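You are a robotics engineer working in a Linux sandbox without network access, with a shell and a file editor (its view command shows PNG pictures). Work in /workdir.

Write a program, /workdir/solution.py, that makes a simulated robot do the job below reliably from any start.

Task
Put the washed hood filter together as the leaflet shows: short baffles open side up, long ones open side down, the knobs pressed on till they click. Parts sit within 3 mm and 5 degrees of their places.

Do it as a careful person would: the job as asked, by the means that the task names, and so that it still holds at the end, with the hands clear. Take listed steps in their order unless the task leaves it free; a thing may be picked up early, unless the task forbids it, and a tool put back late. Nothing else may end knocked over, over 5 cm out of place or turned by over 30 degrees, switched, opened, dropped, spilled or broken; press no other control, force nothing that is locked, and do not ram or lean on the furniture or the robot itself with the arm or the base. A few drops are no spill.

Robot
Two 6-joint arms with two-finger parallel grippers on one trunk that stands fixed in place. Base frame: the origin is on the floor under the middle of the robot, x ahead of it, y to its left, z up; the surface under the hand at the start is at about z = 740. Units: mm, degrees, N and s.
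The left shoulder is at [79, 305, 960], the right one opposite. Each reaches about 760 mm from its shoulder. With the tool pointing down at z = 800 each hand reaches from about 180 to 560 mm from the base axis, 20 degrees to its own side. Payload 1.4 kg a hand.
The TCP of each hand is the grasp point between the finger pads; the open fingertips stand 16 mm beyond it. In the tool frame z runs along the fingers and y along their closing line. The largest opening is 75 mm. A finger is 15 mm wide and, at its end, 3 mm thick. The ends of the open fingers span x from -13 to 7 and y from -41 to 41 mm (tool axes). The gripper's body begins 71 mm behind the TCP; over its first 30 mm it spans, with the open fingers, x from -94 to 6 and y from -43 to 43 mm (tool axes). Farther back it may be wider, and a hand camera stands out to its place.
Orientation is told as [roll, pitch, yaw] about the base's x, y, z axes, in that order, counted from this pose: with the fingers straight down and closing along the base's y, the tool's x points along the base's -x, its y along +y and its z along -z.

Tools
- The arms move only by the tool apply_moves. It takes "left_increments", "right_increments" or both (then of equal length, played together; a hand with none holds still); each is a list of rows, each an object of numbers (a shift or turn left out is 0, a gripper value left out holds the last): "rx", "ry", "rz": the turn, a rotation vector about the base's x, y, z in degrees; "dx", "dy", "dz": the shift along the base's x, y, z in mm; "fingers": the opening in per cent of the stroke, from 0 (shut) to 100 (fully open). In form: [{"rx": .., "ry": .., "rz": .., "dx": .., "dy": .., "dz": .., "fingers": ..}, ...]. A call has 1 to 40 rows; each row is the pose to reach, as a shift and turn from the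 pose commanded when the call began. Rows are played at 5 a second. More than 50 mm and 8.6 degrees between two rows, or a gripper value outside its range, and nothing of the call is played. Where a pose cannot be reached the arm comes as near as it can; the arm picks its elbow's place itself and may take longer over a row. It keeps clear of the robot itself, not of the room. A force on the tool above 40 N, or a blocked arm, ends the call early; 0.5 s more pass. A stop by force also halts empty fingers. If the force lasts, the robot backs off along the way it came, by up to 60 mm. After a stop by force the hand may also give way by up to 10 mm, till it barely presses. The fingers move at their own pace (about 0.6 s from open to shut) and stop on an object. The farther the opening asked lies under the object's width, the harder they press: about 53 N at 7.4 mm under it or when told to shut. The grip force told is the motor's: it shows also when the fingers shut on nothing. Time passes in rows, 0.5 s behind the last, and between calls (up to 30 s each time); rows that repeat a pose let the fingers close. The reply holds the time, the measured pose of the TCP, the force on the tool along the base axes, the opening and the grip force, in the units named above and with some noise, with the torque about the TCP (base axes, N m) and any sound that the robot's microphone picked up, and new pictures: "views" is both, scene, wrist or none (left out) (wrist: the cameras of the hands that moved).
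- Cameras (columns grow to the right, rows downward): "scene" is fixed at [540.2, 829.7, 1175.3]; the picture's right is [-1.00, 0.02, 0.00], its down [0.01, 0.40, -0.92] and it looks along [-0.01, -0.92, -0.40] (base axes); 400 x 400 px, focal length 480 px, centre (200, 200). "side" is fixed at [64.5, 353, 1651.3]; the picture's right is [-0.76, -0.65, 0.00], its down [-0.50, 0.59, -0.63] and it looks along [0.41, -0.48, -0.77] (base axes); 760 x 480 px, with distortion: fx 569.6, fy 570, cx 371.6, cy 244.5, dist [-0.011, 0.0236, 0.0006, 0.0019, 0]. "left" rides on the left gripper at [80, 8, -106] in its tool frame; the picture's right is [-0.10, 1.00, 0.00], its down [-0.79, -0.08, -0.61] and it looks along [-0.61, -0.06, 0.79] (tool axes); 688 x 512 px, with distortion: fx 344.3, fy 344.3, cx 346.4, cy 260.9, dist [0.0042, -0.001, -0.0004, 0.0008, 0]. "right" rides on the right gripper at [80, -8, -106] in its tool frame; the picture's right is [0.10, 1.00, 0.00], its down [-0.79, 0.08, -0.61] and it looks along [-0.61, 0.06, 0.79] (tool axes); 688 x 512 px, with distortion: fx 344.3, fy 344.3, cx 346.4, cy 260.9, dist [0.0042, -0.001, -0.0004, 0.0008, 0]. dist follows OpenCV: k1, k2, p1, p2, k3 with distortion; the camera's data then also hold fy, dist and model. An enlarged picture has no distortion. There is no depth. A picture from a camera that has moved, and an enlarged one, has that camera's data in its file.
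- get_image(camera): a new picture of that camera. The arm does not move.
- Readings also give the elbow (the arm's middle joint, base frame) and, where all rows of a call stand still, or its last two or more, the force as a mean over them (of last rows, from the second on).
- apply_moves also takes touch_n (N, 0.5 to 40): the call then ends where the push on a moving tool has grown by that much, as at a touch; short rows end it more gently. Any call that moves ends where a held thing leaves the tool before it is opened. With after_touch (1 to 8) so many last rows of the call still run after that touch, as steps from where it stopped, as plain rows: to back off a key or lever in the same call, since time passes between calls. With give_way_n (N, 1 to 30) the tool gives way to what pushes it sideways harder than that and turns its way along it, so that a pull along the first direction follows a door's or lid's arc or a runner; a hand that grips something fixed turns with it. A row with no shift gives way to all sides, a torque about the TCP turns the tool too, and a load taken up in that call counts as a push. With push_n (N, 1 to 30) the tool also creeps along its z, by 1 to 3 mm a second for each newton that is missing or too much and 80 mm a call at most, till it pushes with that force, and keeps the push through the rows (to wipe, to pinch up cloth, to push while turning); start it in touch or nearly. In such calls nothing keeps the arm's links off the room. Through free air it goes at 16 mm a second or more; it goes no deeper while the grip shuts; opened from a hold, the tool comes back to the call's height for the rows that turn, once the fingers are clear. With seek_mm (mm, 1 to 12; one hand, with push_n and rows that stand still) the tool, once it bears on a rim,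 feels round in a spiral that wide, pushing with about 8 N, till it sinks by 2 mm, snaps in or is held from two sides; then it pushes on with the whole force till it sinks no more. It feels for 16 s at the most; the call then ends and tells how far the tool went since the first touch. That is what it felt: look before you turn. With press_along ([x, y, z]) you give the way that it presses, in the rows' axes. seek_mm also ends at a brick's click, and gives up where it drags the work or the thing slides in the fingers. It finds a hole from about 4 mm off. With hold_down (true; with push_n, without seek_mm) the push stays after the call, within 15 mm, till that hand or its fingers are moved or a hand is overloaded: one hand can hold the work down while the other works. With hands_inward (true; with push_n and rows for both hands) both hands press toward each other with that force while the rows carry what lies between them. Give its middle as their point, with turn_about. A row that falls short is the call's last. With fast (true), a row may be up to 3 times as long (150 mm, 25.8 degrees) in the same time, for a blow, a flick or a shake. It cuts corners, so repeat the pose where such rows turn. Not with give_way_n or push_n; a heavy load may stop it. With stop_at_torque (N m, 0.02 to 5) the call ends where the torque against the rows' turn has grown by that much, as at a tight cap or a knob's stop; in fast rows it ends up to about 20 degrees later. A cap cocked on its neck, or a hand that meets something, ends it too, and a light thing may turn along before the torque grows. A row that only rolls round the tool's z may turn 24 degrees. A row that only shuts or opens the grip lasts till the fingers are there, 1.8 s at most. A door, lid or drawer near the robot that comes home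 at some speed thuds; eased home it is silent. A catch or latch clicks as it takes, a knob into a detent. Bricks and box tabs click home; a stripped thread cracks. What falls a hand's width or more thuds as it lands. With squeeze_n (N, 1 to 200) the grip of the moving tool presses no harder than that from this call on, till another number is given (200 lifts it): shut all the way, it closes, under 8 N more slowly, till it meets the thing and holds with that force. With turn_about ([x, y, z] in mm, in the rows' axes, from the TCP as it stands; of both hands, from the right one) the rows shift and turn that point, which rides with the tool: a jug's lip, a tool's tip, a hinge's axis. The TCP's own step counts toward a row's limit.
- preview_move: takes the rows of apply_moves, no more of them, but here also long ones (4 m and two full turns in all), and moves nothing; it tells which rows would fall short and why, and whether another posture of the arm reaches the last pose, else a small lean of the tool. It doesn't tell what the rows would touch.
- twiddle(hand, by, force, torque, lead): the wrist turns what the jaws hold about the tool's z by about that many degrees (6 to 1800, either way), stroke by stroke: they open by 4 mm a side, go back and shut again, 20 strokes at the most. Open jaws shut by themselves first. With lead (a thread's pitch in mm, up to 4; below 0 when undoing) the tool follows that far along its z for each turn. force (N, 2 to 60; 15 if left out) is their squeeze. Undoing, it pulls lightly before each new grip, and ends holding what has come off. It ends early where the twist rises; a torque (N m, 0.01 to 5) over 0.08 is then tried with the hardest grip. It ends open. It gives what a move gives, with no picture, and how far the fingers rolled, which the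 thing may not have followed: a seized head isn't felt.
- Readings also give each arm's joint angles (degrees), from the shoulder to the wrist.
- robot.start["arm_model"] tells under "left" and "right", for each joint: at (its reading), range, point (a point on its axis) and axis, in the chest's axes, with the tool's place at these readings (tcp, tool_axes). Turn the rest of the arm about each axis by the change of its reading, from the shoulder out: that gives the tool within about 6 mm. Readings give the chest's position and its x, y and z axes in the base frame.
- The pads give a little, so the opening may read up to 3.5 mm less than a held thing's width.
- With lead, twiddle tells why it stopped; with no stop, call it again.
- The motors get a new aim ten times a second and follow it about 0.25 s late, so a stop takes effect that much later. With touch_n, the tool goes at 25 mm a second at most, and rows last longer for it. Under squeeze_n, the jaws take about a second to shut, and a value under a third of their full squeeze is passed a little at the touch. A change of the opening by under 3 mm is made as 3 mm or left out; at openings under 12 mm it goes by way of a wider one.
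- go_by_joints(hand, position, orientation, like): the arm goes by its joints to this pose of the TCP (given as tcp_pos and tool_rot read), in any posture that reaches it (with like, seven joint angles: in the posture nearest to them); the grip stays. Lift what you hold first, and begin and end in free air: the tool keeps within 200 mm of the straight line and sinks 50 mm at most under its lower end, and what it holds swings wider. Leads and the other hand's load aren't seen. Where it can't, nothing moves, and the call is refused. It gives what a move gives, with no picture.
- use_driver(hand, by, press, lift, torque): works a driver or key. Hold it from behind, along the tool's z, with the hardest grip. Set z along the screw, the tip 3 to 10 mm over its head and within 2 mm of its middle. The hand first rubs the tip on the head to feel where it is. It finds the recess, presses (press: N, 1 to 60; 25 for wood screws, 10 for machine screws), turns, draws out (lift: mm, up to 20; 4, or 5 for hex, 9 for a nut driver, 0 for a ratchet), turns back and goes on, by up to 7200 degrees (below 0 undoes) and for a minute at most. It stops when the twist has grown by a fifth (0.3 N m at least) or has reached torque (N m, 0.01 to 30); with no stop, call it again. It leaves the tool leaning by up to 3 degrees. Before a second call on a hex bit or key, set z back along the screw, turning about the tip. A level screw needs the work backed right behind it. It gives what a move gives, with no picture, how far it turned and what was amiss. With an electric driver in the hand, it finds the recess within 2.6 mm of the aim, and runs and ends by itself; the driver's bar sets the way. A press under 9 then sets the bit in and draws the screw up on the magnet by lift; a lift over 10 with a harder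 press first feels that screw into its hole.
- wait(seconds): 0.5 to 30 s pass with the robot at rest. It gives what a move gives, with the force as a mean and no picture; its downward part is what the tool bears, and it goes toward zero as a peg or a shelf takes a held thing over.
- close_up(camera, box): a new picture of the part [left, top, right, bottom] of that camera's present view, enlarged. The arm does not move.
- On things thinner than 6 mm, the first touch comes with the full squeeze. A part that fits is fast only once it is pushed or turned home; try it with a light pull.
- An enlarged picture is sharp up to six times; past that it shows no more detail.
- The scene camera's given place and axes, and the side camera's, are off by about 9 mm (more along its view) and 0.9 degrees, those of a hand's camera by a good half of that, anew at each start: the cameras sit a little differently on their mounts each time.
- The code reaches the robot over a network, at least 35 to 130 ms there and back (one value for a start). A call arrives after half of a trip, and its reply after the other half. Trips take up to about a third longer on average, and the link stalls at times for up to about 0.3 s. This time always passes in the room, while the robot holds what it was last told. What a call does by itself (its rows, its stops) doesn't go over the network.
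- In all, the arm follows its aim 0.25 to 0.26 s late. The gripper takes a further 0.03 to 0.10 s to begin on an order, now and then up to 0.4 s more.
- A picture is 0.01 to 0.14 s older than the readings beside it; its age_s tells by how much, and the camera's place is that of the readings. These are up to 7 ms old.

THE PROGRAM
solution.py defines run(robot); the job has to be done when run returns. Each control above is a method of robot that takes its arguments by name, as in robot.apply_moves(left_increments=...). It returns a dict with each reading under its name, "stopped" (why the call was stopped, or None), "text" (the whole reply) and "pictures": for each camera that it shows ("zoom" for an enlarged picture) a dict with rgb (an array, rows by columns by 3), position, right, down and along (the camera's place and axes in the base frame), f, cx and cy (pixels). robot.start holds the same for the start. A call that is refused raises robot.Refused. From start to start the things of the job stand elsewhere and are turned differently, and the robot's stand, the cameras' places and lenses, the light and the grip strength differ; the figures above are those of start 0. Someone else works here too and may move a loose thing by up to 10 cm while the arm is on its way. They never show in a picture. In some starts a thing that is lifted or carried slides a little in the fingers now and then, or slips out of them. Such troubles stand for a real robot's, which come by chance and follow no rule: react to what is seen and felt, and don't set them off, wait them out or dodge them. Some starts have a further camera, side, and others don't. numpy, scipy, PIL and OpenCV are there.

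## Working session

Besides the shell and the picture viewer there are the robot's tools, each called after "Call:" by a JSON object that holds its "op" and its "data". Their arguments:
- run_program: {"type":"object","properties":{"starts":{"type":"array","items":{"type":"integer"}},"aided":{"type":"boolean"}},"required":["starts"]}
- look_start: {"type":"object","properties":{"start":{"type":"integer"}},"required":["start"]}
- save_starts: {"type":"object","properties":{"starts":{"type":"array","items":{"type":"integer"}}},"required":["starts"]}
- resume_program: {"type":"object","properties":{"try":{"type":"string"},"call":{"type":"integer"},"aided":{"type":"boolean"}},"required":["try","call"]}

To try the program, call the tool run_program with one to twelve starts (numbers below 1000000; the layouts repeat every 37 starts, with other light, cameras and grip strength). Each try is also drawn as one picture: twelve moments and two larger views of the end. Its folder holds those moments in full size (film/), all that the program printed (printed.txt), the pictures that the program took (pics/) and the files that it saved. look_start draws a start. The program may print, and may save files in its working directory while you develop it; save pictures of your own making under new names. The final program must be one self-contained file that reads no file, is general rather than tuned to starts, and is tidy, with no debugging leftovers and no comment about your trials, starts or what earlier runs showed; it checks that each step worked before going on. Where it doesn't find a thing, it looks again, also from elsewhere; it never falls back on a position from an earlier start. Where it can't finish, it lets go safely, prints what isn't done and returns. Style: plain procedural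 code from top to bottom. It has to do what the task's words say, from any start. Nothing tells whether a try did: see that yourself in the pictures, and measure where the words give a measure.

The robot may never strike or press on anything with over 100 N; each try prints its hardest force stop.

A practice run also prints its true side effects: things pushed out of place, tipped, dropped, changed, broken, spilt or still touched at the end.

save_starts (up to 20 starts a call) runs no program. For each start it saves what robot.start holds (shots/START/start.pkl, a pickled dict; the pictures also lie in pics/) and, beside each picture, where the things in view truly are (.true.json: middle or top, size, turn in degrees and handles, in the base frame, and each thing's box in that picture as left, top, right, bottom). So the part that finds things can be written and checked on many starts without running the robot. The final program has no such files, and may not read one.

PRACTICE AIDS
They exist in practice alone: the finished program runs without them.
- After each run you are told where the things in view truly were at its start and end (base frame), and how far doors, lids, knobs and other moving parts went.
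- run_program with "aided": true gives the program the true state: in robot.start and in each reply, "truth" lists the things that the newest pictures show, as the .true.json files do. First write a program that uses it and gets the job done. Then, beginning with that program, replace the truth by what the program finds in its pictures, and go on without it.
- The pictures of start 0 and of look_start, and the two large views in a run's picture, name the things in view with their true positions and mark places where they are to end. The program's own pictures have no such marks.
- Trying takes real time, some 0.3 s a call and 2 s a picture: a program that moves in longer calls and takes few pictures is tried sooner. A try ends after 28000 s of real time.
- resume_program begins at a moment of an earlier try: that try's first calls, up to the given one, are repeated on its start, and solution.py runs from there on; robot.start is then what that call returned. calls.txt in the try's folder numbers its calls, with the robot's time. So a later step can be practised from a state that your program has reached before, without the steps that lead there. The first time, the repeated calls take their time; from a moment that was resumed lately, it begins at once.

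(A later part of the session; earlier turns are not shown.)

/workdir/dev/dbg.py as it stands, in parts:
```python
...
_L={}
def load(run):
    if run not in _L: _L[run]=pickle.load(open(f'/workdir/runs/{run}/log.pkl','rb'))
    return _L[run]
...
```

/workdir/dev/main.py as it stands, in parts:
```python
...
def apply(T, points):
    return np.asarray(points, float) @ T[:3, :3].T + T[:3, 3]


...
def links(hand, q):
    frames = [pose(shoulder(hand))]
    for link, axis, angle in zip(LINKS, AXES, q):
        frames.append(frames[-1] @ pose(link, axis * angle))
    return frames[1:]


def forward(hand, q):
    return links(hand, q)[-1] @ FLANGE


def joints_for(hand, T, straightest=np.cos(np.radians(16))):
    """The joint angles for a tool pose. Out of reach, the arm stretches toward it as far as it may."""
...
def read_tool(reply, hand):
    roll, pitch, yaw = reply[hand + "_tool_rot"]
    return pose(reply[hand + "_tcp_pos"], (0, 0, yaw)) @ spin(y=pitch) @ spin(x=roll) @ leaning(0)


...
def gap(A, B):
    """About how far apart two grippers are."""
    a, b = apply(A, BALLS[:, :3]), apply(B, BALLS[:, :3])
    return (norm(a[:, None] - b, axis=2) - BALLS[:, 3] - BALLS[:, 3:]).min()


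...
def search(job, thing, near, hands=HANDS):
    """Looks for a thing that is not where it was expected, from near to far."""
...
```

```bash
cd /workdir/runs; awk '$1>=468 && $1<=562' 019_start4/trace.txt | grep -v "settle" | cut -c1-150
```

```text
 470      #300 r frame0 ok 0.64 [ 1.5 -1.7 -0.2 -0.1  0.  -0.2]
 470      #301 r knob12* ok 0.79 [-0.6 -0.   0.3 -0.2  0.1 -0. ]
 473      #302 r frame0 ok 0.67 [ 0.7 -0.1  0.6  0.1 -0.  -0. ]
 473      #303 r knob12* ok 0.77 [-0.4 -0.   0.2 -0.1  0.1 -0. ]
 473    lined True [-1.1  0.3  1.9  0.   0.2 -0. ] sd [0.7 0.2 0.4 0.5 0.4 0.1]
 476     force [ 0  0 -4] at [425.7 102.2 799.5] off [-0.4 -0.9 -1.4] F=[0.1, 1.3, 5.3]
 477     force [ 0  0 -4] at [426.4 104.  799.4] off [-2.7 -2.4 -0.1] F=[-6.4, -5.7, 4.3]
 478     force [ 0  0 -4] at [428.6 106.1 799.2] off [-3.2 -3.3 -0.1] F=[-5.3, -5.2, 5.0]
 479     force [ 0  0 -4] at [430.3 108.9 799.2] off [-3.5 -2.8 -0.1] F=[-4.4, -4.9, 5.7]
 480     force [ 0  0 -4] at [430.3 107.1 800. ] off [4.6 4.4 0.8] F=[1.9, 2.9, 3.2]
 481     force [ 0  0 -4] at [427.7 105.2 800.2] off [5.3 6.2 0.2] F=[5.3, 4.5, 2.2]
 482     force [ 0  0 -4] at [428.1 105.6 799.3] off [ 2.1  2.5 -0.9] F=[-4.2, -3.4, 3.7]
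 483     force [ 0  0 -4] at [428.3 106.  799.3] off [-0.8 -0.5 -0. ] F=[-3.2, -3.2, 4.8]
 484     force [ 0  0 -4] at [429.3 106.2 799.3] off [-2.5 -3.2 -0. ] F=[-8.7, -8.9, 6.0]
 485     force [0 0 0] at [429.5 105.6 801.7] off [ 0.2 -0.7  2.5] F=[7.5, 8.5, -1.4]
 485    pressed False [ 1.1 -0.2 12.2] F=[7.5, 8.5, -1.4]
 487      #304 r frame0 ok 0.64 [-0.2  0.9 -0.1 -0.   0.1  0.3]
 487      #305 r knob12* ok 0.80 [-0.3 -0.1  0.1 -0.3  0.3  0. ]
 490      #306 r frame0 ok 0.67 [ 0.3 -0.4  0.1  0.  -0.  -0.3]
 490      #307 r knob12* ok 0.76 [-0.5 -0.1  0.2 -0.3  0.2 -0. ]
 493      #308 r frame0 ok 0.66 [-0.  -0.3 -0.1 -0.1 -0.  -0.1]
 493      #309 r knob12* ok 0.79 [ 0.2  0.1 -0.2  0.1  0.1 -0. ]
 493    lined True [-0.2 -0.2 -0.1  0.2  0.1  0. ] sd [0.7 0.2 0.4 0.4 0.4 0.1]
 497     force [ 0  0 -4] at [424.6 102.9 799.5] off [-1.5 -0.5 -1.7] F=[-6.2, -5.9, 5.6]
 498     force [ 0  0 -4] at [425.8 104.4 799.5] off [-3.3 -2.4  0. ] F=[-2.0, -3.6, 5.4]
 499     force [ 0  0 -4] at [429.5 106.3 800. ] off [-2.2 -3.5  0.5] F=[2.0, 3.3, 4.1]
 500     force [ 0  0 -4] at [429.9 109.6 799.2] off [-3.8 -2.4 -0.8] F=[-3.5, -2.4, 4.8]
 501     force [ 0  0 -4] at [430.7 107.4 800.2] off [5.  4.3 0.9] F=[2.4, 4.1, 3.4]
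 502     force [ 0  0 -4] at [429.7 105.5 800.6] off [7.4 6.1 0.5] F=[6.2, 7.6, 0.3]
 503     force [ 0  0 -4] at [428.5 106.8 799.6] off [ 2.4  3.4 -1. ] F=[-4.4, -4.5, 2.7]
 504     force [ 0  0 -4] at [429.9 106.3 799.4] off [ 0.9 -0.5 -0.2] F=[-6.5, -7.4, 3.4]
 505     force [ 0  0 -4] at [428.3 108.5 799.2] off [-3.4 -1.2 -0.2] F=[-7.8, -8.8, 5.0]
 506     force [0 0 0] at [429.6 108.4 802.9] off [ 1.3 -0.1  3.7] F=[-5.0, -3.7, -2.7]
 506    pressed False [ 1.2  2.4 13.4] F=[-5.0, -3.7, -2.7]
 508      #310 r frame0 ok 0.65 [ 0.2  0.2  0.3  0.1 -0.1 -0.1]
 508      #311 r knob12* ok 0.80 [-0.2 -0.1  0.2 -0.2 -0.  -0. ]
 511      #312 r frame0 ok 0.67 [-0.4 -0.2 -0.4 -0.1 -0.   0. ]
 511      #313 r knob12* ok 0.78 [-0. -0.  0. -0. -0. -0.]
 511    lined True [-1.1 -0.3  1.8  0.1  0.1 -0. ] sd [0.7 0.2 0.4 0.5 0.5 0.1]
 515     force [ 0  0 -4] at [427.2 102.1 799.4] off [ 0.8 -0.2 -1.3] F=[-4.1, -2.6, 6.6]
 516     force [ 0  0 -4] at [426.9 103.3 799.6] off [-2.5 -2.4  0.2] F=[-3.5, -5.0, 5.7]
 517     force [ 0  0 -4] at [428.3 104.9 799.6] off [-3.8 -3.6  0. ] F=[-3.4, -2.8, 4.6]
 518     force [ 0  0 -4] at [430.2 108.  799.7] off [-3.9 -2.8  0.1] F=[-1.2, -2.2, 4.9]
 519     force [ 0  0 -4] at [430.8 106.2 800.3] off [4.7 4.3 0.6] F=[3.1, 2.8, 3.9]
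 520     force [ 0  0 -4] at [427.2 105.7 800. ] off [ 4.4  7.5 -0.3] F=[-4.2, -4.4, 3.4]
 521     force [ 0  0 -4] at [428.2 104.6 800.1] off [1.8 2.3 0.1] F=[2.4, 2.6, 2.9]
 522     force [ 0  0 -4] at [428.6 104.8 799.6] off [-0.8 -0.8 -0.5] F=[-3.5, -4.3, 4.4]
 523     force [ 0  0 -4] at [429.4 105.8 799.5] off [-2.8 -2.7 -0.1] F=[-4.9, -4.6, 5.9]
 524     force [0 0 0] at [430.3 106.  800.8] off [0.9 0.2 1.3] F=[4.0, 3.6, 0.0]
 524    pressed False [ 1.5  1.2 11.4] F=[4.0, 3.6, 0.0]
 526      #314 r frame0 ok 0.63 [-0.6  1.5  0.3  0.1 -0.   0.1]
 526      #315 r knob12* ok 0.81 [-0.1 -0.   0.   0.1  0.1  0. ]
 529      #316 r frame0 ok 0.65 [-0.1 -0.8  0.2  0.   0.  -0.1]
 529      #317 r knob12* ok 0.81 [-0.1  0.   0.   0.1 -0.  -0. ]
 529    lined True [-0.   0.2  3.7  0.2 -0.1 -0. ] sd [0.7 0.2 0.4 0.5 0.5 0.1]
 533     force [ 0  0 -4] at [425.3 106.8 799.4] off [-1.   0.8 -1.1] F=[-7.0, -7.1, 5.2]
 534     force [ 0  0 -4] at [427.4 106.2 799.3] off [-1.9 -3.1 -0.1] F=[-6.7, -6.2, 5.4]
 535     force [ 0  0 -4] at [428.5 110.7 799.6] off [-3.4 -1.5  0.2] F=[1.8, 0.2, 4.9]
 536     force [ 0  0 -4] at [431.2 112.1 799.3] off [-2.7 -2.4 -0.3] F=[-3.8, -4.8, 6.0]
 537     force [ 0  0 -4] at [430.9 111.  800.2] off [5.  5.5 1. ] F=[2.3, 3.3, 4.4]
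 538     force [ 0  0 -4] at [428.9 108.7 800.3] off [6.3 6.8 0. ] F=[2.5, 1.4, 2.1]
 539     force [ 0  0 -4] at [428.5 110.  799.8] off [ 2.2  4.1 -0.5] F=[0.0, -0.2, 3.2]
 540     force [ 0  0 -4] at [428.9 110.1 799.2] off [-0.3  0.8 -0.6] F=[-5.6, -5.8, 4.7]
 541     force [ 0  0 -4] at [429.5 110.2 799.2] off [-2.4 -2.1  0.1] F=[-4.3, -3.6, 5.9]
 542     force [0 0 0] at [429.1 111.1 800.8] off [-0.4  0.9  1.6] F=[5.6, 5.3, -1.7]
 542    pressed False [ 0.5  2.6 11.5] F=[5.6, 5.3, -1.7]
 544      #318 r frame0 ok 0.65 [ 0.4 -0.   0.1  0.1 -0.1 -0.1]
 544      #319 r knob12* ok 0.82 [-0.1  0.   0.   0.   0.2 -0. ]
 547      #320 r frame0 ok 0.64 [ 0.3 -0.7 -0.2 -0.  -0.  -0. ]
 547      #321 r knob12* ok 0.82 [-0.1  0.   0.  -0.   0.   0. ]
 547    lined True [-0.1  0.9  2.9  0.  -0.2  0.2] sd [0.7 0.2 0.4 0.5 0.5 0.1]
 549     force [ 0  0 -4] at [425.8 104.4 799.6] off [-0.8 -0.1 -1.3] F=[2.3, 3.8, 4.5]
 550     force [ 0  0 -4] at [425.6 105.5 798.3] off [-4.1 -2.4 -1.3] F=[-4.1, -3.7, 4.6]
 551     force [ 0  0 -4] at [426.2 105.7 798. ] off [-6.2 -5.2 -0.3] F=[-8.9, -6.7, 7.2]
 552     force [ 0  0 -4] at [426.4 106.3 798.4] off [-8.  -6.8  0.4] F=[1.0, 2.7, 7.4]
 553     force [ 0  0 -4] at [425.7 105.1 799.1] off [-0.6  0.9  0.7] F=[5.4, 7.4, 2.6]
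 554     force [ 0  0 -4] at [424.2 104.7 792.9] off [ 1.3  4.2 -6.2] F=[3.5, 3.7, 0.0]
 555     force [ 0  0 -8] at [423.4 105.5 791.1] off [-0.8  0.9 -1.8] F=[-6.6, -6.4, 9.4]
 556     force [  0   0 -12] at [422.1 106.5 790.8] off [-1.2  1.  -0.3] F=[0.7, 1.3, 13.8]
 557    TEXT heard: snap
 557     force [  0   0 -16] at [421.4 105.9 788.6] off [-0.8 -0.6 -2.2] F=[-4.9, -4.7, 18.0]
 558     force [0 0 0] at [422.9 106.9 792.2] off [1.6 1.1 3.6] F=[4.4, 4.0, -1.1]
 558    pressed True [-6.1 -0.2  2.9] F=[4.4, 4.0, -1.1]
 560   put [-88.7 132.2  28.2   0.    0.   45. ] lost=False holder=frame
 560 FILL knob [  88.7 -132.2   28.2] t=908
 560  pick right knob13 at [ 362.7 -333.8  744. ] up=1.00 g=[-2.5 -2.5 20.1] z=[ 3.5  3.5 -8.7] price 1.0
 562      #322 r frame0 ok 0.73 [-3.9 -0.2 -0.2 -0.1 -0.1  0.2]
 562      #323 r knob13 ok 0.83 [-0.   2.1 -0.3 -0.3  0.3  0. ]
```

```bash
cd /workdir/dev; cat > kn.py <<'X'
import glob,re,sys,numpy as np
np.set_printoptions(precision=1,suppress=True)
V=lambda s:np.array([float(x) for x in s.split()])
rows=[]
for f in sorted(sum([glob.glob(f'../runs/{p}*/trace.txt') for p in sys.argv[1:]],[])):
    F=[]; 
    for l in open(f):
        if ' pick ' in l: hand=l.split()[2]; F=[]; lean=re.search(r'z=\[(.*?)\]',l); tr=0
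        k=re.search(r'force \[(.*?)\] at \[(.*?)\] off \[(.*?)\]',l)
        if k: F.append((V(k[1]),V(k[2])))
        if 'lined' in l: F=[]
        k=re.search(r'pressed (\w+) \[(.*?)\]',l)
        if k and F:
            T=F[-1][1]-V(k[2]); w=T[:2]-(60,300 if hand=='left' else -300); r=np.linalg.norm(w); w/=r; B=np.array([w,(-w[1],w[0])])
            feel=[p-T for f_,p in F if f_[2]==-4]; tr+=1
            last=feel[-1] if feel else F[0][1]-T
            rows.append((f.split('/')[2],hand,k[1],tr,len(feel),r,B@last[:2],last[2],np.degrees(np.arccos(-V(lean[1])[2]/10)),np.degrees(np.arctan2(w[1],w[0]))))
ok=[r for r in rows if r[2]=='True']
print(len(ok),len(rows)-len(ok),'steps',np.bincount([r[4] for r in ok]))
for h in('left','right'):
    a=np.array([r[6] for r in ok if r[1]==h]); print(h,len(a),a.mean(0),a.std(0))
for r in rows:
    if r[2]!='True' or r[3]>1 or r[4]>4: print(*r[:5],round(r[5]),r[6],round(r[7],1),round(r[8]),round(r[9]))
X
python kn.py 015 017 019
```

```text
64 10 steps [ 0  5 27 17 11  3  1]
left 26 [-0.2 -0.3] [1.9 0.9]
right 38 [-0.2  0.2] [1.8 0.8]
015_start1 right False 1 6 480 [-4.3  1.1] 10.5 20 14
015_start1 right True 2 4 480 [ 1.2 -0.3] 3.2 20 13
015_start11 left False 1 6 471 [-4.6  0.1] 5.8 44 -17
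015_start11 left True 2 2 471 [-3.4 -1.3] 1.1 44 -17
015_start18 left False 1 3 455 [ 1.3 -1.2] 4.4 44 -8
015_start18 left True 2 3 458 [1.  0.2] 2.4 44 -9
015_start18 right False 1 6 478 [-2.9  0.1] 9.6 20 35
015_start18 right True 2 5 478 [-0.7  0.8] 2.8 20 35
019_start10 right True 1 5 452 [-0.6 -1. ] 3.2 20 28
019_start13 right False 1 9 421 [-3.1  0.6] 8.5 20 23
019_start13 right True 2 5 422 [-0.3  1.4] 1.9 20 23
019_start2 right False 1 9 454 [-1.9 -0.4] 9.8 20 34
019_start2 right True 2 4 455 [0.5 2.1] 1.9 20 34
019_start4 right False 1 9 548 [ 0.9 -0.4] 9.8 30 48
019_start4 right False 2 9 548 [1.8 1.8] 9.7 30 48
019_start4 right False 3 9 548 [1.1 0.2] 10.1 30 48
019_start4 right False 4 9 550 [1.9 0.5] 9.9 30 48
019_start4 right True 5 6 549 [-5.   1.9] 3.6 30 48
```

```bash
cd /workdir/runs; p(){ echo "== $1"; awk -v a=$2 -v b=$3 '$1>=a && $1<=b' 019_start$1/trace.txt | cut -c1-140; }; p 15 214 272; p 4 345 402 | grep -v "settle"
```

```text
== 15
 216      #148 l frame0 ok 0.56 [ 5.9 -1.6 -4.7  0.2  0.5 -0.6]
 216      #149 l bar11 ok 0.64 [ 2.1 -1.1 -0.9  0.8  0.1  0.2]
 218     settle n=2 [-0.7 -0.  -0.4]
 219      #150 l frame0 ok 0.56 [ 3.6 -1.7 -1.4 -0.4 -0.1 -0.2]
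 219      #151 l bar11 ok 0.65 [ 0.1 -0.4  0.4  0.5  0.1  0. ]
 222     settle n=3 [ 0.3  0.8 -0.3]
 223   picked True w=4.8
 223  put_in bar11 to [88.7  0.  22.7]
 227      #152 l frame0 ok 0.72 [-0.5  1.4  0.5  0.2  0.1  0.1]
 227      #153 r frame0 ok 0.71 [ 0.1  1.3 -0.2  0.3  0.1  0.2]
 227      #154 l bar11* ok 0.59 [-2.1 -0.3  1.4 -0.7  0.4  0.2]
 227      #155 r bar11* ok 0.68 [-0.6  5.2 -0.8  0.3 -0.2 -0.4]
 229     settle n=2 [-0.2 -0.9 -0.4]
 231      #156 l frame0 ok 0.66 [-0.3 -1.2  0.9 -0.1 -0.   0.1]
 231      #157 r frame0 ok 0.71 [-0.2  0.6 -0.5  0.1  0.1  0.2]
 231      #158 l bar11* ok 0.60 [-1.1 -0.4  0.7  0.  -0.1 -0. ]
 231      #159 r bar11* ok 0.66 [-2.1  3.8 -2.3  0.4  0.1 -0. ]
 231    lined True [ 0.1  0.2  1.7 -0.3 -0.2 -0.4] sd [0.4 0.2 0.6 0.2 0.2 0.1]
 233     force [ 0  0 -4] at [606.  109.7 817.8] off [ 8.  -1.4 -1.6] F=[9.6, -4.8, 0.7]
 234     force [ 0  0 -4] at [600.3 110.9 813.3] off [ 7.  -1.8 -4.5] F=[3.7, -0.8, -1.2]
 235     force [ 0  0 -4] at [602.2 110.5 812.2] off [ 3.2 -0.2 -1.1] F=[-2.3, 1.2, 4.0]
 236     force [ 0  0 -4] at [604.3 108.6 812.2] off [ 0.5 -0.5  0.1] F=[-5.0, 2.5, 2.6]
 237     force [ 0  0 -4] at [606.8 107.5 811.7] off [-0.7 -0.3 -0.6] F=[-4.0, 2.3, 3.2]
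 238     force [0 0 0] at [607.4 106.6 813.9] off [ 0.5 -0.8  2.2] F=[-4.5, 3.1, -0.6]
 238    lowered False [ 5.5 -3.1  9.7] F=[-4.5, 3.1, -0.6]
 241      #160 l frame0 ok 0.65 [ 0.6 -1.1  0.3 -0.1 -0.2 -0.4]
 241      #161 r frame0 ok 0.71 [-0.7  0.9  0.   0.1  0.1  0.3]
 241      #162 l bar11* ok 0.53 [-2.2  0.5  2.1  2.5  2.7  1.6]
 241      #163 r bar11* ok 0.62 [-0.5  1.9 -1.7  0.2  2.3  0.2]
 243     settle n=2 [-1.1 -0.6 -2.3]
 245      #164 l frame0 ok 0.67 [-0.2 -0.9 -0.3  0.1 -0.2  0.1]
 245      #165 r frame0 ok 0.71 [ 0.2  0.  -0.2  0.   0.  -0. ]
 245      #166 l bar11* ok 0.55 [-1.2 -0.2  3.4  1.  -1.1  0.4]
 245      #167 r bar11* ok 0.65 [ 0.3  0.9 -0.2  0.6  0.4  0.2]
 247     settle n=2 [-0.7  0.5 -0.2]
 249      #168 l frame0 ok 0.62 [-0.6 -1.  -0.5  0.1 -0.1  0. ]
 249      #169 r frame0 ok 0.71 [-0.3  0.3 -0.2  0.   0.1  0.1]
 249      #170 l bar11* ok 0.55 [-0.9 -0.2  2.6  0.7 -1.2  0.2]
 249      #171 r bar11* ok 0.65 [ 0.2  0.4 -1.   0.4  0.3  0.2]
 249    lined True [-0.2 -0.4 -0.6  0.2  0.1  0.1] sd [0.3 0.1 0.4 0.2 0.2 0.1]
 251     force [ 0  0 -4] at [604.2 109.3 819.9] off [ 6.3 -3.1  0.1] F=[3.5, -2.1, 2.1]
 252     force [ 0  0 -4] at [600.  110.  817.9] off [ 6.8 -4.1 -2. ] F=[1.8, -1.3, -0.3]
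 253     force [ 0  0 -4] at [601.9 110.7 815.3] off [ 3.  -1.3 -2.6] F=[-9.3, 3.8, 2.1]
 254     force [ 0  0 -4] at [603.8 109.6 812.2] off [ 0.2 -0.8 -3.1] F=[-6.2, 3.2, 2.4]
 255     force [ 0  0 -4] at [604.8 109.  812.1] off [-2.6 -0.1 -0.1] F=[-7.8, 3.4, 4.2]
 256     force [0 0 0] at [605.6 109.9 815.3] off [0.8 0.9 3.3] F=[0.9, 0.3, -1.6]
 256    lowered False [ 3.9 -1.1 11.2] F=[0.9, 0.3, -1.6]
 259      #172 l frame0 ok 0.67 [-1.3 -1.9 -0.5  0.1 -0.5 -0.2]
 259      #173 r frame0 ok 0.70 [ 0.5  0.2  0.  -0.   0.1 -0.1]
 259      #174 l bar11* ok 0.57 new
 259      #175 l bar11* ok 0.57 [-0.3 -2.3 -0.9 -4.7 -0.  -0.4]
 259      #176 r bar11* ok 0.68 [ 0.2 -0.2  0.9  0.7 -2.6 -0.4]
 261     settle n=2 [-1.1 -0.7 -1.1]
 263      #177 l frame0 ok 0.65 [ 0.2 -0.1 -0.2  0.  -0.1 -0. ]
 263      #178 r frame0 ok 0.71 [ 0.3  0.1 -0.1  0.   0.  -0. ]
 263      #179 l bar11* ok 0.57 [-0.9 -0.1  0.2 -0.2  1.   0.1]
 263      #180 r bar11* ok 0.68 [-1.2  2.  -0.5  0.3 -0.1  0.1]
 265     settle n=2 [-0.5  0.2 -1.2]
 267      #181 l frame0 ok 0.61 [ 0.4  0.  -0.   0.  -0.1  0.1]
 267      #182 r frame0 ok 0.72 [-0.   0.1 -0.1 -0.   0.1 -0. ]
 267      #183 l bar11* ok 0.56 [-0.9 -0.  -0.7 -0.4  1.6  0.3]
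 267      #184 r bar11* ok 0.66 [-1.5  1.9 -0.6  0.5  0.   0.2]
 267    lined True [ 0.1 -0.7 -0.1  0.1  0.1 -0.1] sd [0.3 0.1 0.4 0.2 0.2 0.1]
 269     force [ 0  0 -4] at [598.3 108.8 812.7] off [ 0.8 -1.3 -5.5] F=[3.7, -1.3, 0.1]
 270     force [ 0  0 -4] at [597.8 109.9 808.1] off [ 5.1 -1.8 -4.6] F=[8.8, -3.3, -2.0]
 271     force [0 0 0] at [600.2 112.  812.2] off [2.3 2.1 4.1] F=[6.5, -4.0, -3.2]
 271    lowered True [-1.1  3.3  8.6] F=[6.5, -4.0, -3.2]
== 4
 347   picked True w=5.0
 347  put_in bar11 to [-88.7  -0.   22.7]
 351      #223 l frame0 ok 0.50 [ 0.2  0.2  0.7  0.2 -0.5  0.2]
 351      #224 r frame0 ok 0.64 [-0.2 -0.5 -0.4 -0.  -0.2 -0.2]
 351      #225 l bar11* ok 0.51 [ 1.2  1.4 -1.5  0.   0.5  0.5]
 351      #226 r bar11* ok 0.72 [-3.7  1.9  2.1  0.9 -0.7 -0.2]
 355      #227 l frame0 ok 0.49 [-0.   0.9  1.4 -0.  -0.3  0. ]
 355      #228 r frame0 ok 0.65 [-0.1 -0.3 -0.1 -0.1 -0.2 -0. ]
 355      #229 l bar11* ok 0.50 [ 1.5  0.7 -2.5 -0.3 -0.2 -0.1]
 355      #230 r bar11* ok 0.72 [-3.1  2.7 -1.6  0.5  0.1  0.1]
 359      #231 l frame0 ok 0.45 [-0.8  0.1  0.9  0.1 -0.3 -0.1]
 359      #232 r frame0 ok 0.65 [-0.1 -0.3  0.1 -0.1 -0.2 -0. ]
 359      #233 l bar11* ok 0.50 [ 1.9  0.7 -2.3 -0.3  0.1 -0. ]
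 359      #234 r bar11* ok 0.71 [-3.1  3.  -1.4  0.3 -0.   0.1]
 359    lined True [-1.   0.4  2.4  0.1 -0.1  0.1] sd [0.3 0.2 0.4 0.2 0.2 0.1]
 361     force [ 0  0 -4] at [429.2 -23.3 813.6] off [ 5.2 -1.5 -4. ] F=[3.3, -2.1, 0.5]
 362     force [ 0  0 -4] at [426.6 -22.1 813.2] off [ 6.4 -3.6 -0.5] F=[2.6, -3.8, 1.4]
 363     force [ 0  0 -4] at [427.7 -22.1 812.4] off [ 3.   0.4 -0.8] F=[-2.8, 3.6, 2.4]
 364     force [ 0  0 -4] at [430.2 -27.5 812.4] off [ 1.7 -1.7 -0. ] F=[-4.7, 6.8, 3.7]
 365     force [ 0  0 -4] at [432.1 -28.3 809.7] off [ 0.6  0.2 -2.7] F=[-6.2, 7.7, 3.2]
 366     force [0 0 0] at [433.9 -28.  812. ] off [1.8 0.3 2.3] F=[3.9, -6.5, -1.8]
 366    lowered False [ 6.9 -3.6  8.5] F=[3.9, -6.5, -1.8]
 369      #235 l frame0 ok 0.52 [ 0.  -1.2  0.6  0.1 -0.5 -0.1]
 369      #236 r frame0 ok 0.64 [-0.6  0.3  0.2 -0.1 -0.1  0.1]
 369      #237 l bar11* ok 0.49 [-0.2 -0.9 -1.  -1.9  0.7  0.9]
 369      #238 r bar11* ok 0.71 [-4.   2.9 -2.   0.6  2.1  0.2]
 373      #239 l frame0 ok 0.45 [ 0.3  0.8  0.3  0.1 -0.   0.1]
 373      #240 r frame0 ok 0.66 [-0.1 -0.1  0.  -0.  -0.2 -0. ]
 373      #241 l bar11* ok 0.53 [ 0.5 -0.  -0.7 -0.7  0.1  0.1]
 373      #242 r bar11* ok 0.72 [-1.3  2.4 -0.9  0.3  0.2  0. ]
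 377      #243 l frame0 ok 0.47 [-0.2  0.3  0.2  0.3 -0.3  0.1]
 377      #244 r frame0 ok 0.66 [-0.3 -0.1  0.2  0.  -0.1  0. ]
 377      #245 l bar11* ok 0.49 [ 0.5  0.  -0.6 -0.4 -0.1  0. ]
 377      #246 r bar11* ok 0.71 [-1.2  1.8 -0.2  0.2  0.2 -0.1]
 377    lined True [ 0.7 -0.3  3.3 -0.1 -0.1 -0. ] sd [0.3 0.1 0.3 0.2 0.2 0.1]
 378    TEXT left hand out of reach, approached as far as the arm can: row 2 (row 2: the arm would meet the other arm; short by 3.0 mm and 0
 379     force [ 0  0 -4] at [418.6 -21.9 823.8] off [-5.2  0.3  2.2] F=[1.4, -3.0, -1.0]
 380     force [ 0  0 -4] at [412.  -14.2 822.5] off [-8.1  4.7 -1.3] F=[1.6, -2.3, -1.8]
 381     force [ 0  0 -4] at [413.1 -16.6 818.4] off [-11.5   6.2  -4. ] F=[1.0, -0.4, 0.6]
 382     force [ 0  0 -4] at [416.8 -18.8 813.6] off [-11.5   7.4  -4.8] F=[-1.7, 1.1, 0.4]
 383     force [ 0  0 -4] at [417.5 -20.5 812.9] off [-13.8   8.3  -0.7] F=[-2.0, 1.2, 2.0]
 384     force [0 0 0] at [415.7 -19.7 823.9] off [-1.8  0.8 11.1] F=[1.5, -1.0, -3.9]
 384    lowered False [-11.1   5.1  19.6] F=[1.5, -1.0, -3.9]
 385     TRIM left [-0.1  1.6  0.4 -1.8  0.3 -0.1]
 387      #247 l frame0 ok 0.53 [ 0.5  0.8  0.3  0.  -0.3 -0.1]
 387      #248 r frame0 ok 0.65 [-0.6 -0.6  0.3 -0.1 -0.2  0. ]
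 387      #249 l bar11* ok 0.51 [ 0.7  0.  -0.9 -0.4 -0.5 -0.3]
 387      #250 r bar11* ok 0.71 [-1.9  2.5 -0.9  0.5  0.3  0. ]
 388     TRIM left [-0.1  1.8  1.1 -1.8  0.2 -0.3]
 389     TRIM left [-0.   1.8  0.7 -1.8  0.2 -0.2]
 391      #251 l frame0 ok 0.48 [ 0.2  1.   0.6  0.2  0.1 -0.1]
 391      #252 r frame0 ok 0.65 [-0.4 -0.3  0.3 -0.  -0.1  0.1]
 391      #253 l bar11* ok 0.53 [ 0.7  0.  -0.7 -0.5 -0.1 -0.1]
 391      #254 r bar11* ok 0.72 [-1.1  1.5 -0.6  0.4  0.   0. ]
 392     TRIM left [-0.1  1.8  0.7 -1.8  0.1 -0.3]
 393     TRIM left [-0.1  1.8  0.3 -1.8  0.2 -0.3]
 395      #255 l frame0 ok 0.48 [0.  1.2 0.5 0.2 0.3 0. ]
 395      #256 r frame0 ok 0.65 [-0.5 -0.3  0.3 -0.  -0.1  0.1]
 395      #257 l bar11* ok 0.53 [ 0.7  0.1 -0.7 -0.3 -0.1 -0.1]
 395      #258 r bar11* ok 0.71 [-1.1  1.6 -0.7  0.3  0.2 -0. ]
 396     TRIM left [-0.2  1.8  0.6 -1.8  0.3 -0.3]
 397     TRIM left [-0.1  1.7  0.9 -1.8  0.  -0.2]
 399      #259 l frame0 ok 0.46 [-1.   1.   1.3  0.1  0.  -0.1]
 399      #260 r frame0 ok 0.65 [-0.5 -0.3  0.2 -0.  -0.1  0.1]
 399      #261 l bar11* ok 0.52 [ 0.6  0.1 -0.7 -0.3  0.   0. ]
 399      #262 r bar11* ok 0.71 [-2.1  2.6 -1.3  0.3  0.1  0. ]
 400     TRIM left [-0.   1.7  1.  -1.8 -0.1 -0.2]
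 401     TRIM left [-0.1  1.8  1.  -1.8 -0.1 -0. ]
```

```bash
cd /workdir/dev; cat > q3.py <<'X'
from dbg import *
import glob,dbg
def seg(h,q):
    L=m.links(h,q); P=[T[:3,3] for T in L]; 
    return np.vstack([np.linspace(P[i],P[i+1],8) for i in (2,3)]+[np.linspace(P[4],m.apply(m.forward(h,q),(-44,0,-100)),6)])
for f in sorted(glob.glob('../runs/019*/log.pkl')+glob.glob('../runs/015*/log.pkl')):
    run=f.split('/')[2]; L=load(run); R=[]
    for n,(name,kw,r) in enumerate(L['calls']):
        if name!='apply_moves': continue
        T={h:m.read_tool(r,h) for h in m.HANDS}; q={h:m.joints_for(h,T[h],1) for h in m.HANDS}
        g=m.gap(T['left'],T['right']); a,b=seg('left',q['left']),seg('right',q['right']); d=m.norm(a[:,None]-b,axis=2)
        R.append((g,d.min(),n,'other arm' in r['text']))
    g=min(R); print(run,'min gap',round(g[0]),round(g[1]),g[2],[(round(a),round(b),n) for a,b,n,x in R if x])
    dbg._L.clear()
X
python q3.py
```

```text
015_start0 min gap 46 176 381 []
015_start1 min gap 62 195 350 []
015_start11 min gap 40 170 362 []
015_start14 min gap 47 180 443 []
015_start18 min gap 28 174 429 []
015_start5 min gap 51 180 399 []
015_start7 min gap 43 179 319 []
015_start9 min gap 35 170 473 []
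019_start10 min gap 42 199 378 []
019_start12 min gap 3 176 287 []
019_start13 min gap 33 165 288 [(44, 174, 255), (44, 175, 261)]
019_start15 min gap 33 165 261 []
019_start16 min gap 32 177 264 []
019_start17 min gap 34 188 302 []
019_start2 min gap 28 165 290 []
019_start4 min gap 25 169 338 [(40, 171, 378)]
```

```bash
cd /workdir/dev; cat > q3.py <<'X'
from dbg import *
import glob,dbg
rows=[]
for f in sorted(glob.glob('../runs/019*/log.pkl')+glob.glob('../runs/015*/log.pkl')+glob.glob('../runs/010_start117/log.pkl')):
    run=f.split('/')[2]
    try: L=load(run)
    except Exception as e: print(run,e); continue
    for n,(name,kw,r) in enumerate(L['calls']):
        if name!='apply_moves': continue
        T={h:m.read_tool(r,h) for h in m.HANDS}
        if m.gap(T['left'],T['right'])<90: rows.append((run,n,T,'other arm' in r['text']))
    dbg._L.clear()
pickle.dump(rows,open('near.pkl','wb'))
X
python q3.py; cat > q4.py <<'X'
from dbg import *
rows=pickle.load(open('near.pkl','rb')); print(len(rows))
names=['tcp','mid','body','wrist','w2','w3','cam']
def pts(h,T):
    L=m.links(h,m.joints_for(h,T,1)); return np.vstack([m.apply(T,[(0,0,0),(-22,0,-50),(-44,0,-100),(-44,0,-166)]),L[3][:3,3],(L[2][:3,3]+L[3][:3,3])/2,m.apply(T,[(80,0,-106)])])
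D=np.array([m.norm(pts('left',T['left'])[:,None]-pts('right',T['right']),axis=2) for _,_,T,_ in rows]); D=np.minimum(D,D.transpose(0,2,1)); bad=np.array([r[3] for r in rows])
print([r[:2] for r in rows if r[3]])
for i in range(7):
    for j in range(i,7):
        if D[bad,i,j].max()<np.percentile(D[~bad,i,j],12): print(names[i],names[j],D[bad,i,j].round(),np.percentile(D[~bad,i,j],[0,1,3,10,50]).round())
X
python q4.py
```

```text
479
[('010_start117', 73), ('019_start13', 255), ('019_start13', 261), ('019_start4', 378)]
```

```bash
cd /workdir/dev; cat >> q4.py <<'X'
for r,d in zip(rows,D):
    if r[3]: print(r[:2],[ (h[0],r[2][h][:3,3].round(),(r[2][h][:3,2]).round(1),r[2][h][:3,0].round(1)) for h in m.HANDS]); i,j=np.unravel_index(d.argmin(),d.shape); print(names[i],names[j],d.min().round(),d[6].round())
print(np.percentile(D[~bad].min((1,2)),[0,1,3,10,50]))
X
python q4.py; grep -h "meet the other" ../runs/019*/trace.txt ../runs/010_start117/trace.txt| cut -c1-250; awk '$1>=246 && $1<=262' ../runs/019_start13/trace.txt | grep -v "#" | cut -c1-120
```

```text
479
[('010_start117', 73), ('019_start13', 255), ('019_start13', 261), ('019_start4', 378)]
('010_start117', 73) [('l', array([617.,  43., 821.]), array([ 0.7, -0.2, -0.7]), array([ 0.1,  1. , -0.1])), ('r', array([ 522., -106.,  949.]), array([ 0.4,  0.2, -0.9]), array([-0.8, -0.3, -0.4]))]
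tcp wrist 134.0 [255. 276. 240. 206. 208. 272. 344.]
('019_start13', 255) [('l', array([482., 173., 944.]), array([ 0.4, -0.1, -0.9]), array([-0.9,  0.3, -0.4])), ('r', array([607.,  22., 830.]), array([ 0.6,  0.2, -0.7]), array([ 0.2, -1. , -0.1]))]
tcp body 146.0 [268. 281. 254. 226. 228. 291. 362.]
('019_start13', 261) [('l', array([482., 173., 944.]), array([ 0.4, -0.1, -0.9]), array([-0.9,  0.3, -0.4])), ('r', array([602.,  20., 838.]), array([ 0.7,  0.2, -0.7]), array([ 0.2, -1. , -0.1]))]
tcp body 144.0 [268. 280. 249. 222. 229. 296. 358.]
('019_start4', 378) [('l', array([424., -54., 838.]), array([ 0.5, -0.3, -0.8]), array([ 0.1,  1. , -0.3])), ('r', array([ 314., -203.,  935.]), array([ 0.4,  0.2, -0.9]), array([-0.8, -0.3, -0.5]))]
tcp body 144.0 [265. 280. 251. 236. 258. 340. 359.]
[113.01 124.38 132.51 138.61 153.67]
 255    TEXT right hand out of reach, approached as far as the arm can: row 1 (row 1: the arm would meet the other arm; short by 4.0 mm and 1.0 degrees)
 261    TEXT right hand out of reach, approached as far as the arm can: row 4 (row 4: the arm would meet the other arm; short by 18.0 mm and 0.0 degrees)
 378    TEXT left hand out of reach, approached as far as the arm can: row 2 (row 2: the arm would meet the other arm; short by 3.0 mm and 0.0 degrees)
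  73    TEXT left hand out of reach, approached as far as the arm can: row 2 (row 2: the arm would meet the other arm; short by 7.0 mm and 0.0 degrees)
 247     settle n=1 [-0.7 -0.8  0.4]
 249     settle n=1 [-0.7 -0.9  0.1]
 250   picked True w=4.9
 250  put_in bar11 to [88.7 -0.  22.7]
 255    TEXT right hand out of reach, approached as far as the arm can: row 1 (row 1: the arm would meet the other arm; 
 256     settle n=2 [-0.2  1.   0.5]
 258    lined True [ 0.9  0.2  0.3 -0.   0.1  0.4] sd [0.4 0.3 0.5 0.2 0.4 0.2]
 259    lowered True [ 0.  -0.8  2. ] F=[-2.0, -1.5, 1.3]
 261    TEXT right hand out of reach, approached as far as the arm can: row 4 (row 4: the arm would meet the other arm; 
```

```bash
cd /workdir/runs; p(){ echo "== $1"; awk -v a=$2 -v b=$3 '$1>=a && $1<=b' 019_start$1/trace.txt | cut -c1-150; }; p 10 274 306; p 13 166 176; p 13 288 294;  p 2 350 358; p 4 26 33
```

```text
== 10
 275      #177 r frame0 ok 0.62 [-0.   0.6  0.7  0.2  0.1 -0. ]
 275      #178 r long7 ok 0.79 [-0.5  0.1  0.5  0.2 -0.8  0.2]
 275   put [ -0.3 -77.9   9.9   0.2  -0.8   0.2] lost=False holder=frame
 277      #179 r frame0 ok 0.70 [-0.9 -0.1 -1.3 -0.1  0.2  0.1]
 277      #180 r long6 ok 0.77 [ 0.5 -0.  -0.4  0.1 -0.3 -0.5]
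 277      #181 r long7 ok 0.76 [ 1.9 -0.5 -1.  -3.6  0.2  0.1]
 277      #182 r long8 ok 0.77 [ 0.2 -0.1 -1.   0.4  0.2 -0.2]
 277      #183 r long9 ok 0.78 [ 0.3  0.4 -0.3  1.2 -0.6  0. ]
 277 REVIEW long True [ 0.9 -0.2  0.6] [-0.  -0.1  0.2] [0.6 0.4 1. ] [ 0.  -0.1  0.4]
 277 FILL bar [88.7  0.  22.7] t=447
 277  pick right bar10 at [304.5  60.2 743.9] up=1.00 g=[-1.2  5.4 37.7] z=[ 1.7 -7.8 -6.1] price 1.9
 279      #184 r frame0 ok 0.71 [ 2.  -1.   0.  -0.1 -0.2 -0.2]
 279      #185 r bar10 ok 0.73 [-0.7  1.5  1.4 -1.2  0.   0.2]
 280    TEXT right hand out of reach, approached as far as the arm can: row 3 (row 3: the arm would meet the robot's body; short by 7.0 mm and 0.0 deg
 281    TEXT right hand out of reach, approached as far as the arm can: row 1 (row 1: the arm would meet the robot's body; short by 3.0 mm and 0.0 deg
 281     TRIM right [ 0.2  1.8  0.  -1.8 -0.5  0.1]
 282     TRIM right [ 0.3  1.8  0.1 -1.8 -1.1  0.2]
 282     settle n=3 [-0.6 -0.8 15. ]
 283      #186 r frame0 ok 0.73 [ 0.2  0.9  0.6  0.1 -0.1  0.1]
 283      #187 r bar10 ok 0.69 [-0.7  0.1  0.3 -0.9  0.3 -0.2]
 284     TRIM right [ 0.2  1.8 -0.  -1.8 -0.8  0.2]
 285     TRIM right [ 0.2  1.8  0.1 -1.8 -0.7 -0. ]
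 286     TRIM right [ 0.1  1.8 -0.2 -1.8 -1.   0.4]
 286     settle n=3 [-0.1  0.6 19.4]
 289     TRIM right [ 0.   1.8 -0.1 -1.8 -0.4  0.1]
 289   picked False w=20.0
 289  SEARCH bar10 near [304.1  60.  744.1]
 290     TRIM right [ 0.5  1.8  0.7 -1.8 -1.2  0.7]
 292      #188 l frame0 ok 0.71 [ 1.3 -1.1 -2.5  0.1  0.3 -0.3]
 294      #189 l frame0 ok 0.67 [-0.2 -1.3  0.2  0.2  0.1 -0.2]
 294   FOUND True [304.8  60.  744.2   1.   -1.1 -94.1]
 294  pick left bar10 at [304.8  60.  744.2] up=1.00 g=[-3.  -3.  39.1] z=[ 4.2  4.3 -8. ] price 2.3
 296      #190 l frame0 ok 0.57 [ 0.5  3.2  1.5  1.   0.  -0.2]
 296      #191 l bar10 ok 0.63 [-0.7 -0.3 -2.1 -0.3 -0.8 -0.1]
 299     settle n=3 [ 0.3 -0.1 -0.1]
 300      #192 l frame0 ok 0.60 [-0.4  0.5 -1.4 -0.4 -0.1  0.4]
 300      #193 l bar10 ok 0.62 [-0.7  0.4  1.   0.1 -0.   0. ]
 303     settle n=3 [ 1.4 -1.5  0.5]
 304   picked True w=5.1
 304  put_in bar10 to [88.7  0.  22.7]
== 13
 166    STOP stopped in row 5 (right hand): the held thing left the tool; the commanded pose is now the measured one
 166   put [ -85.1 -362.8   60.7    1.5    0.4  -97.6] lost=False holder=right
 166  SEARCH long7 near [ 465.3 -364.   805.2]
 168      #120 r frame0 ok 0.54 [-0.4  0.2 -0.1  0.4  0.4  0.2]
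 170      #121 r frame0 ok 0.61 [-1.3 -1.3  0.4  0.1  0.   0.2]
 170   FOUND True [ 457.  -369.   746.1   -1.4   -0.4   81.1]
 170  pick right long7 at [ 457.  -369.   746.1] up=1.00 g=[30.2 -0.  21.2] z=[-4.7  0.  -8.8] price 1.3
 172      #123 r long7 NO 0.00 [-0.2 -0.   0.2  0.7  0.2  0.1]
 172   picked False w=51.0
 172  SEARCH long7 near [ 457.  -369.   746.1]
 174      #124 r frame0 ok 0.57 [-0.3  1.2  0.3  0.4  0.2  0.2]
 176      #125 r frame0 ok 0.63 [-1.5  0.2 -0.8 -0.1  0.   0.3]
 176   FOUND True [ 398.4 -380.1  747.2   -1.4    0.3   85.2]
 176  pick right long7 at [ 398.4 -380.1  747.2] up=1.00 g=[30.2  0.  21.2] z=[-4.7  0.  -8.8] price 1.1
== 13
 289      #193 l frame0 ok 0.55 [-0.2  0.2 -0.1 -0.  -0.3  0. ]
 289      #194 l bar10 NO 0.39 [3.6 3.3 1.  1.6 1.  0.5]
 290   put [-88.7  -0.   22.7  -0.   -0.   90. ] lost=True holder=None
 290  SEARCH bar10 near [442.4  -2.5 766.3]
 292      #195 r frame0 ok 0.56 [ 1.3 -2.   0.1  0.2 -0.1 -0.6]
 294      #196 r frame0 ok 0.55 [-0.5  1.8  0.3  0.1 -0.2  0.4]
 294   FOUND True [450.9  -1.8 766.8  -3.6  -3.1  89.8]
 294  pick right bar10 at [450.9  -1.8 766.8] up=1.00 g=[-1.2  3.2 39.6] z=[ 1.7 -4.6 -8.7] price 0.6
== 2
 350   put [ 88.7 132.2  28.2   0.    0.    0. ] lost=False holder=frame
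 350 FILL knob [-88.7 132.2  28.2] t=621
 350  pick right knob12 at [ 378.5 -294.6  743.9] up=1.00 g=[-2.6  4.6 18.6] z=[ 3.8 -6.5 -6.6] price 2.2
 353      #234 r knob12 NO 0.01 [-0.7 -0.1  0.  -0.  -0.   0. ]
 353   picked False w=41.5
 353  SEARCH knob12 near [ 378.5 -294.6  743.9]
 355      #235 r frame0 ok 0.69 [ 3.   0.7 -3.4 -0.4 -0.  -0.3]
 357      #236 r frame0 ok 0.64 [-2.2 -0.7  2.   0.2  0.   0. ]
 357   FOUND True [ 362.6 -348.5  744.    -1.3    0.9    0. ]
 357  pick right knob12 at [ 362.6 -348.5  744. ] up=1.00 g=[-3.7 -3.7 18.6] z=[ 5.3  5.3 -6.6] price 1.9
== 4
  28      #42 l frame0 ok 0.51 [ 3.8  2.4 -3.2  0.5 -0.6  0.2]
  28      #43 l short1 NO 0.02 [-0.4 -0.3 -0.1  0.1 -0.1  0. ]
  28   picked False w=21.4
  28  SEARCH short1 near [371.9 309.7 744.1]
  30      #44 l frame0 ok 0.58 [-0.3  1.1 -1.7 -0.1  0.2  0.1]
  32      #45 l frame0 ok 0.58 [ 0.4  0.9  1.3 -0.2  0.  -0. ]
  32   FOUND True [391.9 335.8 741.5 -10.2  -7.3  94.5]
  32  pick left short1 at [391.9 335.8 741.5] up=0.98 g=[-28.8  16.2  21.3] z=[ 3.4 -0.  -9.4] price 4.0
```

```bash
cd /workdir/runs; p(){ echo "== $1"; awk -v a=$2 -v b=$3 '$1>=a && $1<=b' 019_start$1/trace.txt | grep -v "settle\|frame0 ok" | cut -c1-130; }; p 17 84 106; p 10 88 108; p 4 66 86; p 13 294 312
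```

```text
== 17
  86   picked True w=0.9
  86  put_in short5 to [ 0.  52.1  3.5]
  88      #76 l short5* ok 0.84 [-0.4  0.4  1.7 -0.5  0.6 -0.2]
  91      #78 l short5* ok 0.82 [-0.1  0.1  0.3 -0.1 -0.1  0.1]
  91    lined True [ 0.1 -1.   2.2 -0.1 -0.1 -0.1] sd [0.6 0.2 0.6 0.4 0.5 0.2]
  93     force [ 0  0 -4] at [504.4 215.8 780.1] off [ 9.8 -1.9  0.2] F=[3.0, -0.9, 0.3]
  94     force [ 0  0 -4] at [499.6 215.6 779.8] off [ 9.9 -3.  -0.3] F=[-2.6, 0.4, -0.5]
  95     force [ 0  0 -4] at [502.2 217.2 780.7] off [ 6.6 -0.3  0.8] F=[2.7, -2.3, 1.2]
  96     force [ 0  0 -4] at [505.8 216.2 780.9] off [ 5.3 -0.4  0.2] F=[-5.6, 1.0, 2.6]
  97     force [ 0  0 -4] at [509.  215.5 781.4] off [ 4.6 -0.3  0.5] F=[-3.5, 0.8, 3.2]
  98     force [0 0 0] at [511.1 215.1 783. ] off [ 2.1 -0.4  1.7] F=[-1.0, 0.9, -1.6]
  98    lowered False [12.5 -1.8 15.6] F=[-1.0, 0.9, -1.6]
 100      #80 l short5* ok 0.86 [-0.   0.1  0.3  0.1 -0.3  0. ]
 103      #82 l short5* ok 0.83 [-0.   0.1  0.1  0.  -0.1  0. ]
 103    lined True [ 0.5 -0.8  2.7 -0.1  0.  -0. ] sd [0.5 0.2 0.5 0.4 0.4 0.2]
 104    lowered True [-0.3  0.3  1.3] F=[-0.1, 0.3, 0.8]
== 10
  88   picked True w=1.1
  88  put_in short4 to [ 0.  52.1  3.5]
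  90      #80 l short4* ok 0.79 [ 3.8  0.1 -3.6  0.  -0.1  0.2]
  93      #82 l short4* ok 0.79 [-0.6 -0.3 -0.7  0.   0.5 -0.2]
  93    lined True [-1.   0.5  0.7  0.   0.4 -0.1] sd [0.5 0.3 0.6 0.4 0.5 0.2]
  95     force [ 0  0 -4] at [523.3 108.6 784.9] off [ 3.5 -1.   0.2] F=[-4.3, 1.6, 3.8]
  96     force [ 0  0 -4] at [522.4 107.7 785.8] off [ 7.2 -3.8  0.9] F=[3.4, -1.8, 2.8]
  97     force [ 0  0 -4] at [523.  108.  784.4] off [ 2.3 -1.2 -1.4] F=[-5.3, 3.2, 3.2]
  98     force [ 0  0 -4] at [523.  107.2 783.7] off [-2.3 -0.1 -0.7] F=[0.9, 0.3, 4.5]
  99     force [ 0  0 -4] at [524.  107.4 782.9] off [-4.9  1.6 -0.8] F=[-4.1, 1.7, 4.1]
 100     force [0 0 0] at [524.8 107.7 782.9] off [0.8 0.3 0.1] F=[8.9, -4.2, -2.2]
 100    lowered False [ 1.4 -0.4 10.6] F=[8.9, -4.2, -2.2]
 102      #84 l short4* ok 0.79 [ 0.5 -0.1 -0.5 -0.1  1.1 -0. ]
 105      #86 l short4* ok 0.79 [ 0.1 -0.1 -0.4  0.   0.3 -0.1]
 108      #88 l short4* ok 0.78 [ 0.1 -0.1 -0.2  0.   0.1 -0.1]
== 4
  67      #63 r short1* ok 0.82 [ 0.4 -0.2 -0.9 -0.2  0.5 -0.1]
  70      #65 r short1* ok 0.81 [ 0.2 -0.1 -0.5 -0.1  0.3 -0.1]
  70    lined True [ 0.8 -0.7  1.7 -0.  -0.   0. ] sd [0.5 0.2 0.7 0.5 0.5 0.2]
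  72     force [ 0  0 -4] at [ 484.5 -113.1  784.3] off [0.9 0.7 0.5] F=[2.7, 1.6, 2.8]
  73     force [ 0  0 -4] at [ 483.7 -113.3  785.5] off [4.6 2.5 1.2] F=[6.6, 3.4, 2.1]
  74     force [ 0  0 -4] at [ 484.2 -113.8  784.3] off [-0.3 -0.4 -1.2] F=[-4.1, -1.6, 2.7]
  75     force [ 0  0 -4] at [ 484.4 -112.5  783.3] off [-4.8 -1.2 -1. ] F=[-3.2, -2.3, 4.5]
  76     force [ 0  0 -4] at [ 485.1 -113.7  782.2] off [-7.7 -4.  -1.2] F=[-5.5, -1.5, 5.0]
  77     force [0 0 0] at [ 485.4 -113.6  783. ] off [0.3 0.1 0.8] F=[-2.2, -1.7, -1.4]
  77    lowered False [-1.9 -1.5 11.2] F=[-2.2, -1.7, -1.4]
  79      #67 r short1* ok 0.80 [-0.3 -0.1 -0.6 -0.1  1.6 -0. ]
  82      #69 r short1* ok 0.81 [ 0.  -0.  -0.2  0.   0.1 -0. ]
  82    lined True [-0.7  0.4  1.5  0.   0.3  0. ] sd [0.5 0.2 0.6 0.5 0.5 0.2]
  84     force [ 0  0 -3] at [ 488.5 -113.6  768. ] off [ 0.2 -0.4 -5.9] F=[-6.0, -3.7, 4.8]
  85     force [0 0 0] at [ 489.3 -114.3  769. ] off [ 0.8 -0.7  1.1] F=[3.6, 0.6, -2.5]
  85    lowered True [ 2.2 -2.3 -2.3] F=[3.6, 0.6, -2.5]
== 13
 294   FOUND True [450.9  -1.8 766.8  -3.6  -3.1  89.8]
 294  pick right bar10 at [450.9  -1.8 766.8] up=1.00 g=[-1.2  3.2 39.6] z=[ 1.7 -4.6 -8.7] price 0.6
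 296      #198 r bar10 ok 0.50 [-0.7  0.7 -1.1 -0.4 -1.   0.2]
 298      #200 r bar10 ok 0.50 [-1.   0.1 -0.2  0.3 -0.3  0.2]
 301   picked True w=4.9
 301  put_in bar10 to [-88.7  -0.   22.7]
 304      #203 r bar10* ok 0.46 [ 4.5 -1.1 -1.5 -0.8 -3.1  0.6]
 304      #204 l bar10* ok 0.60 [-2.1 -0.1  1.9  0.1  2.4 -0. ]
 308      #207 r bar10* ok 0.56 new
 308      #208 r bar10* ok 0.56 [-2.3  2.4  4.6  1.6  2.4 -0.4]
 308      #209 l bar10* ok 0.61 [ 1.8  0.6  1.3 -0.2 -1.   0.3]
 312      #212 r bar10* ok 0.57 [-0.7  0.3  0.8 -0.1  0.   0. ]
 312      #213 l bar10* ok 0.58 [ 2.4  1.   0.2 -0.1 -0.1  0.2]
 312    lined True [-0.4 -0.8  3.8 -0.1  0.2  0.1] sd [0.4 0.2 0.4 0.2 0.3 0.1]
```

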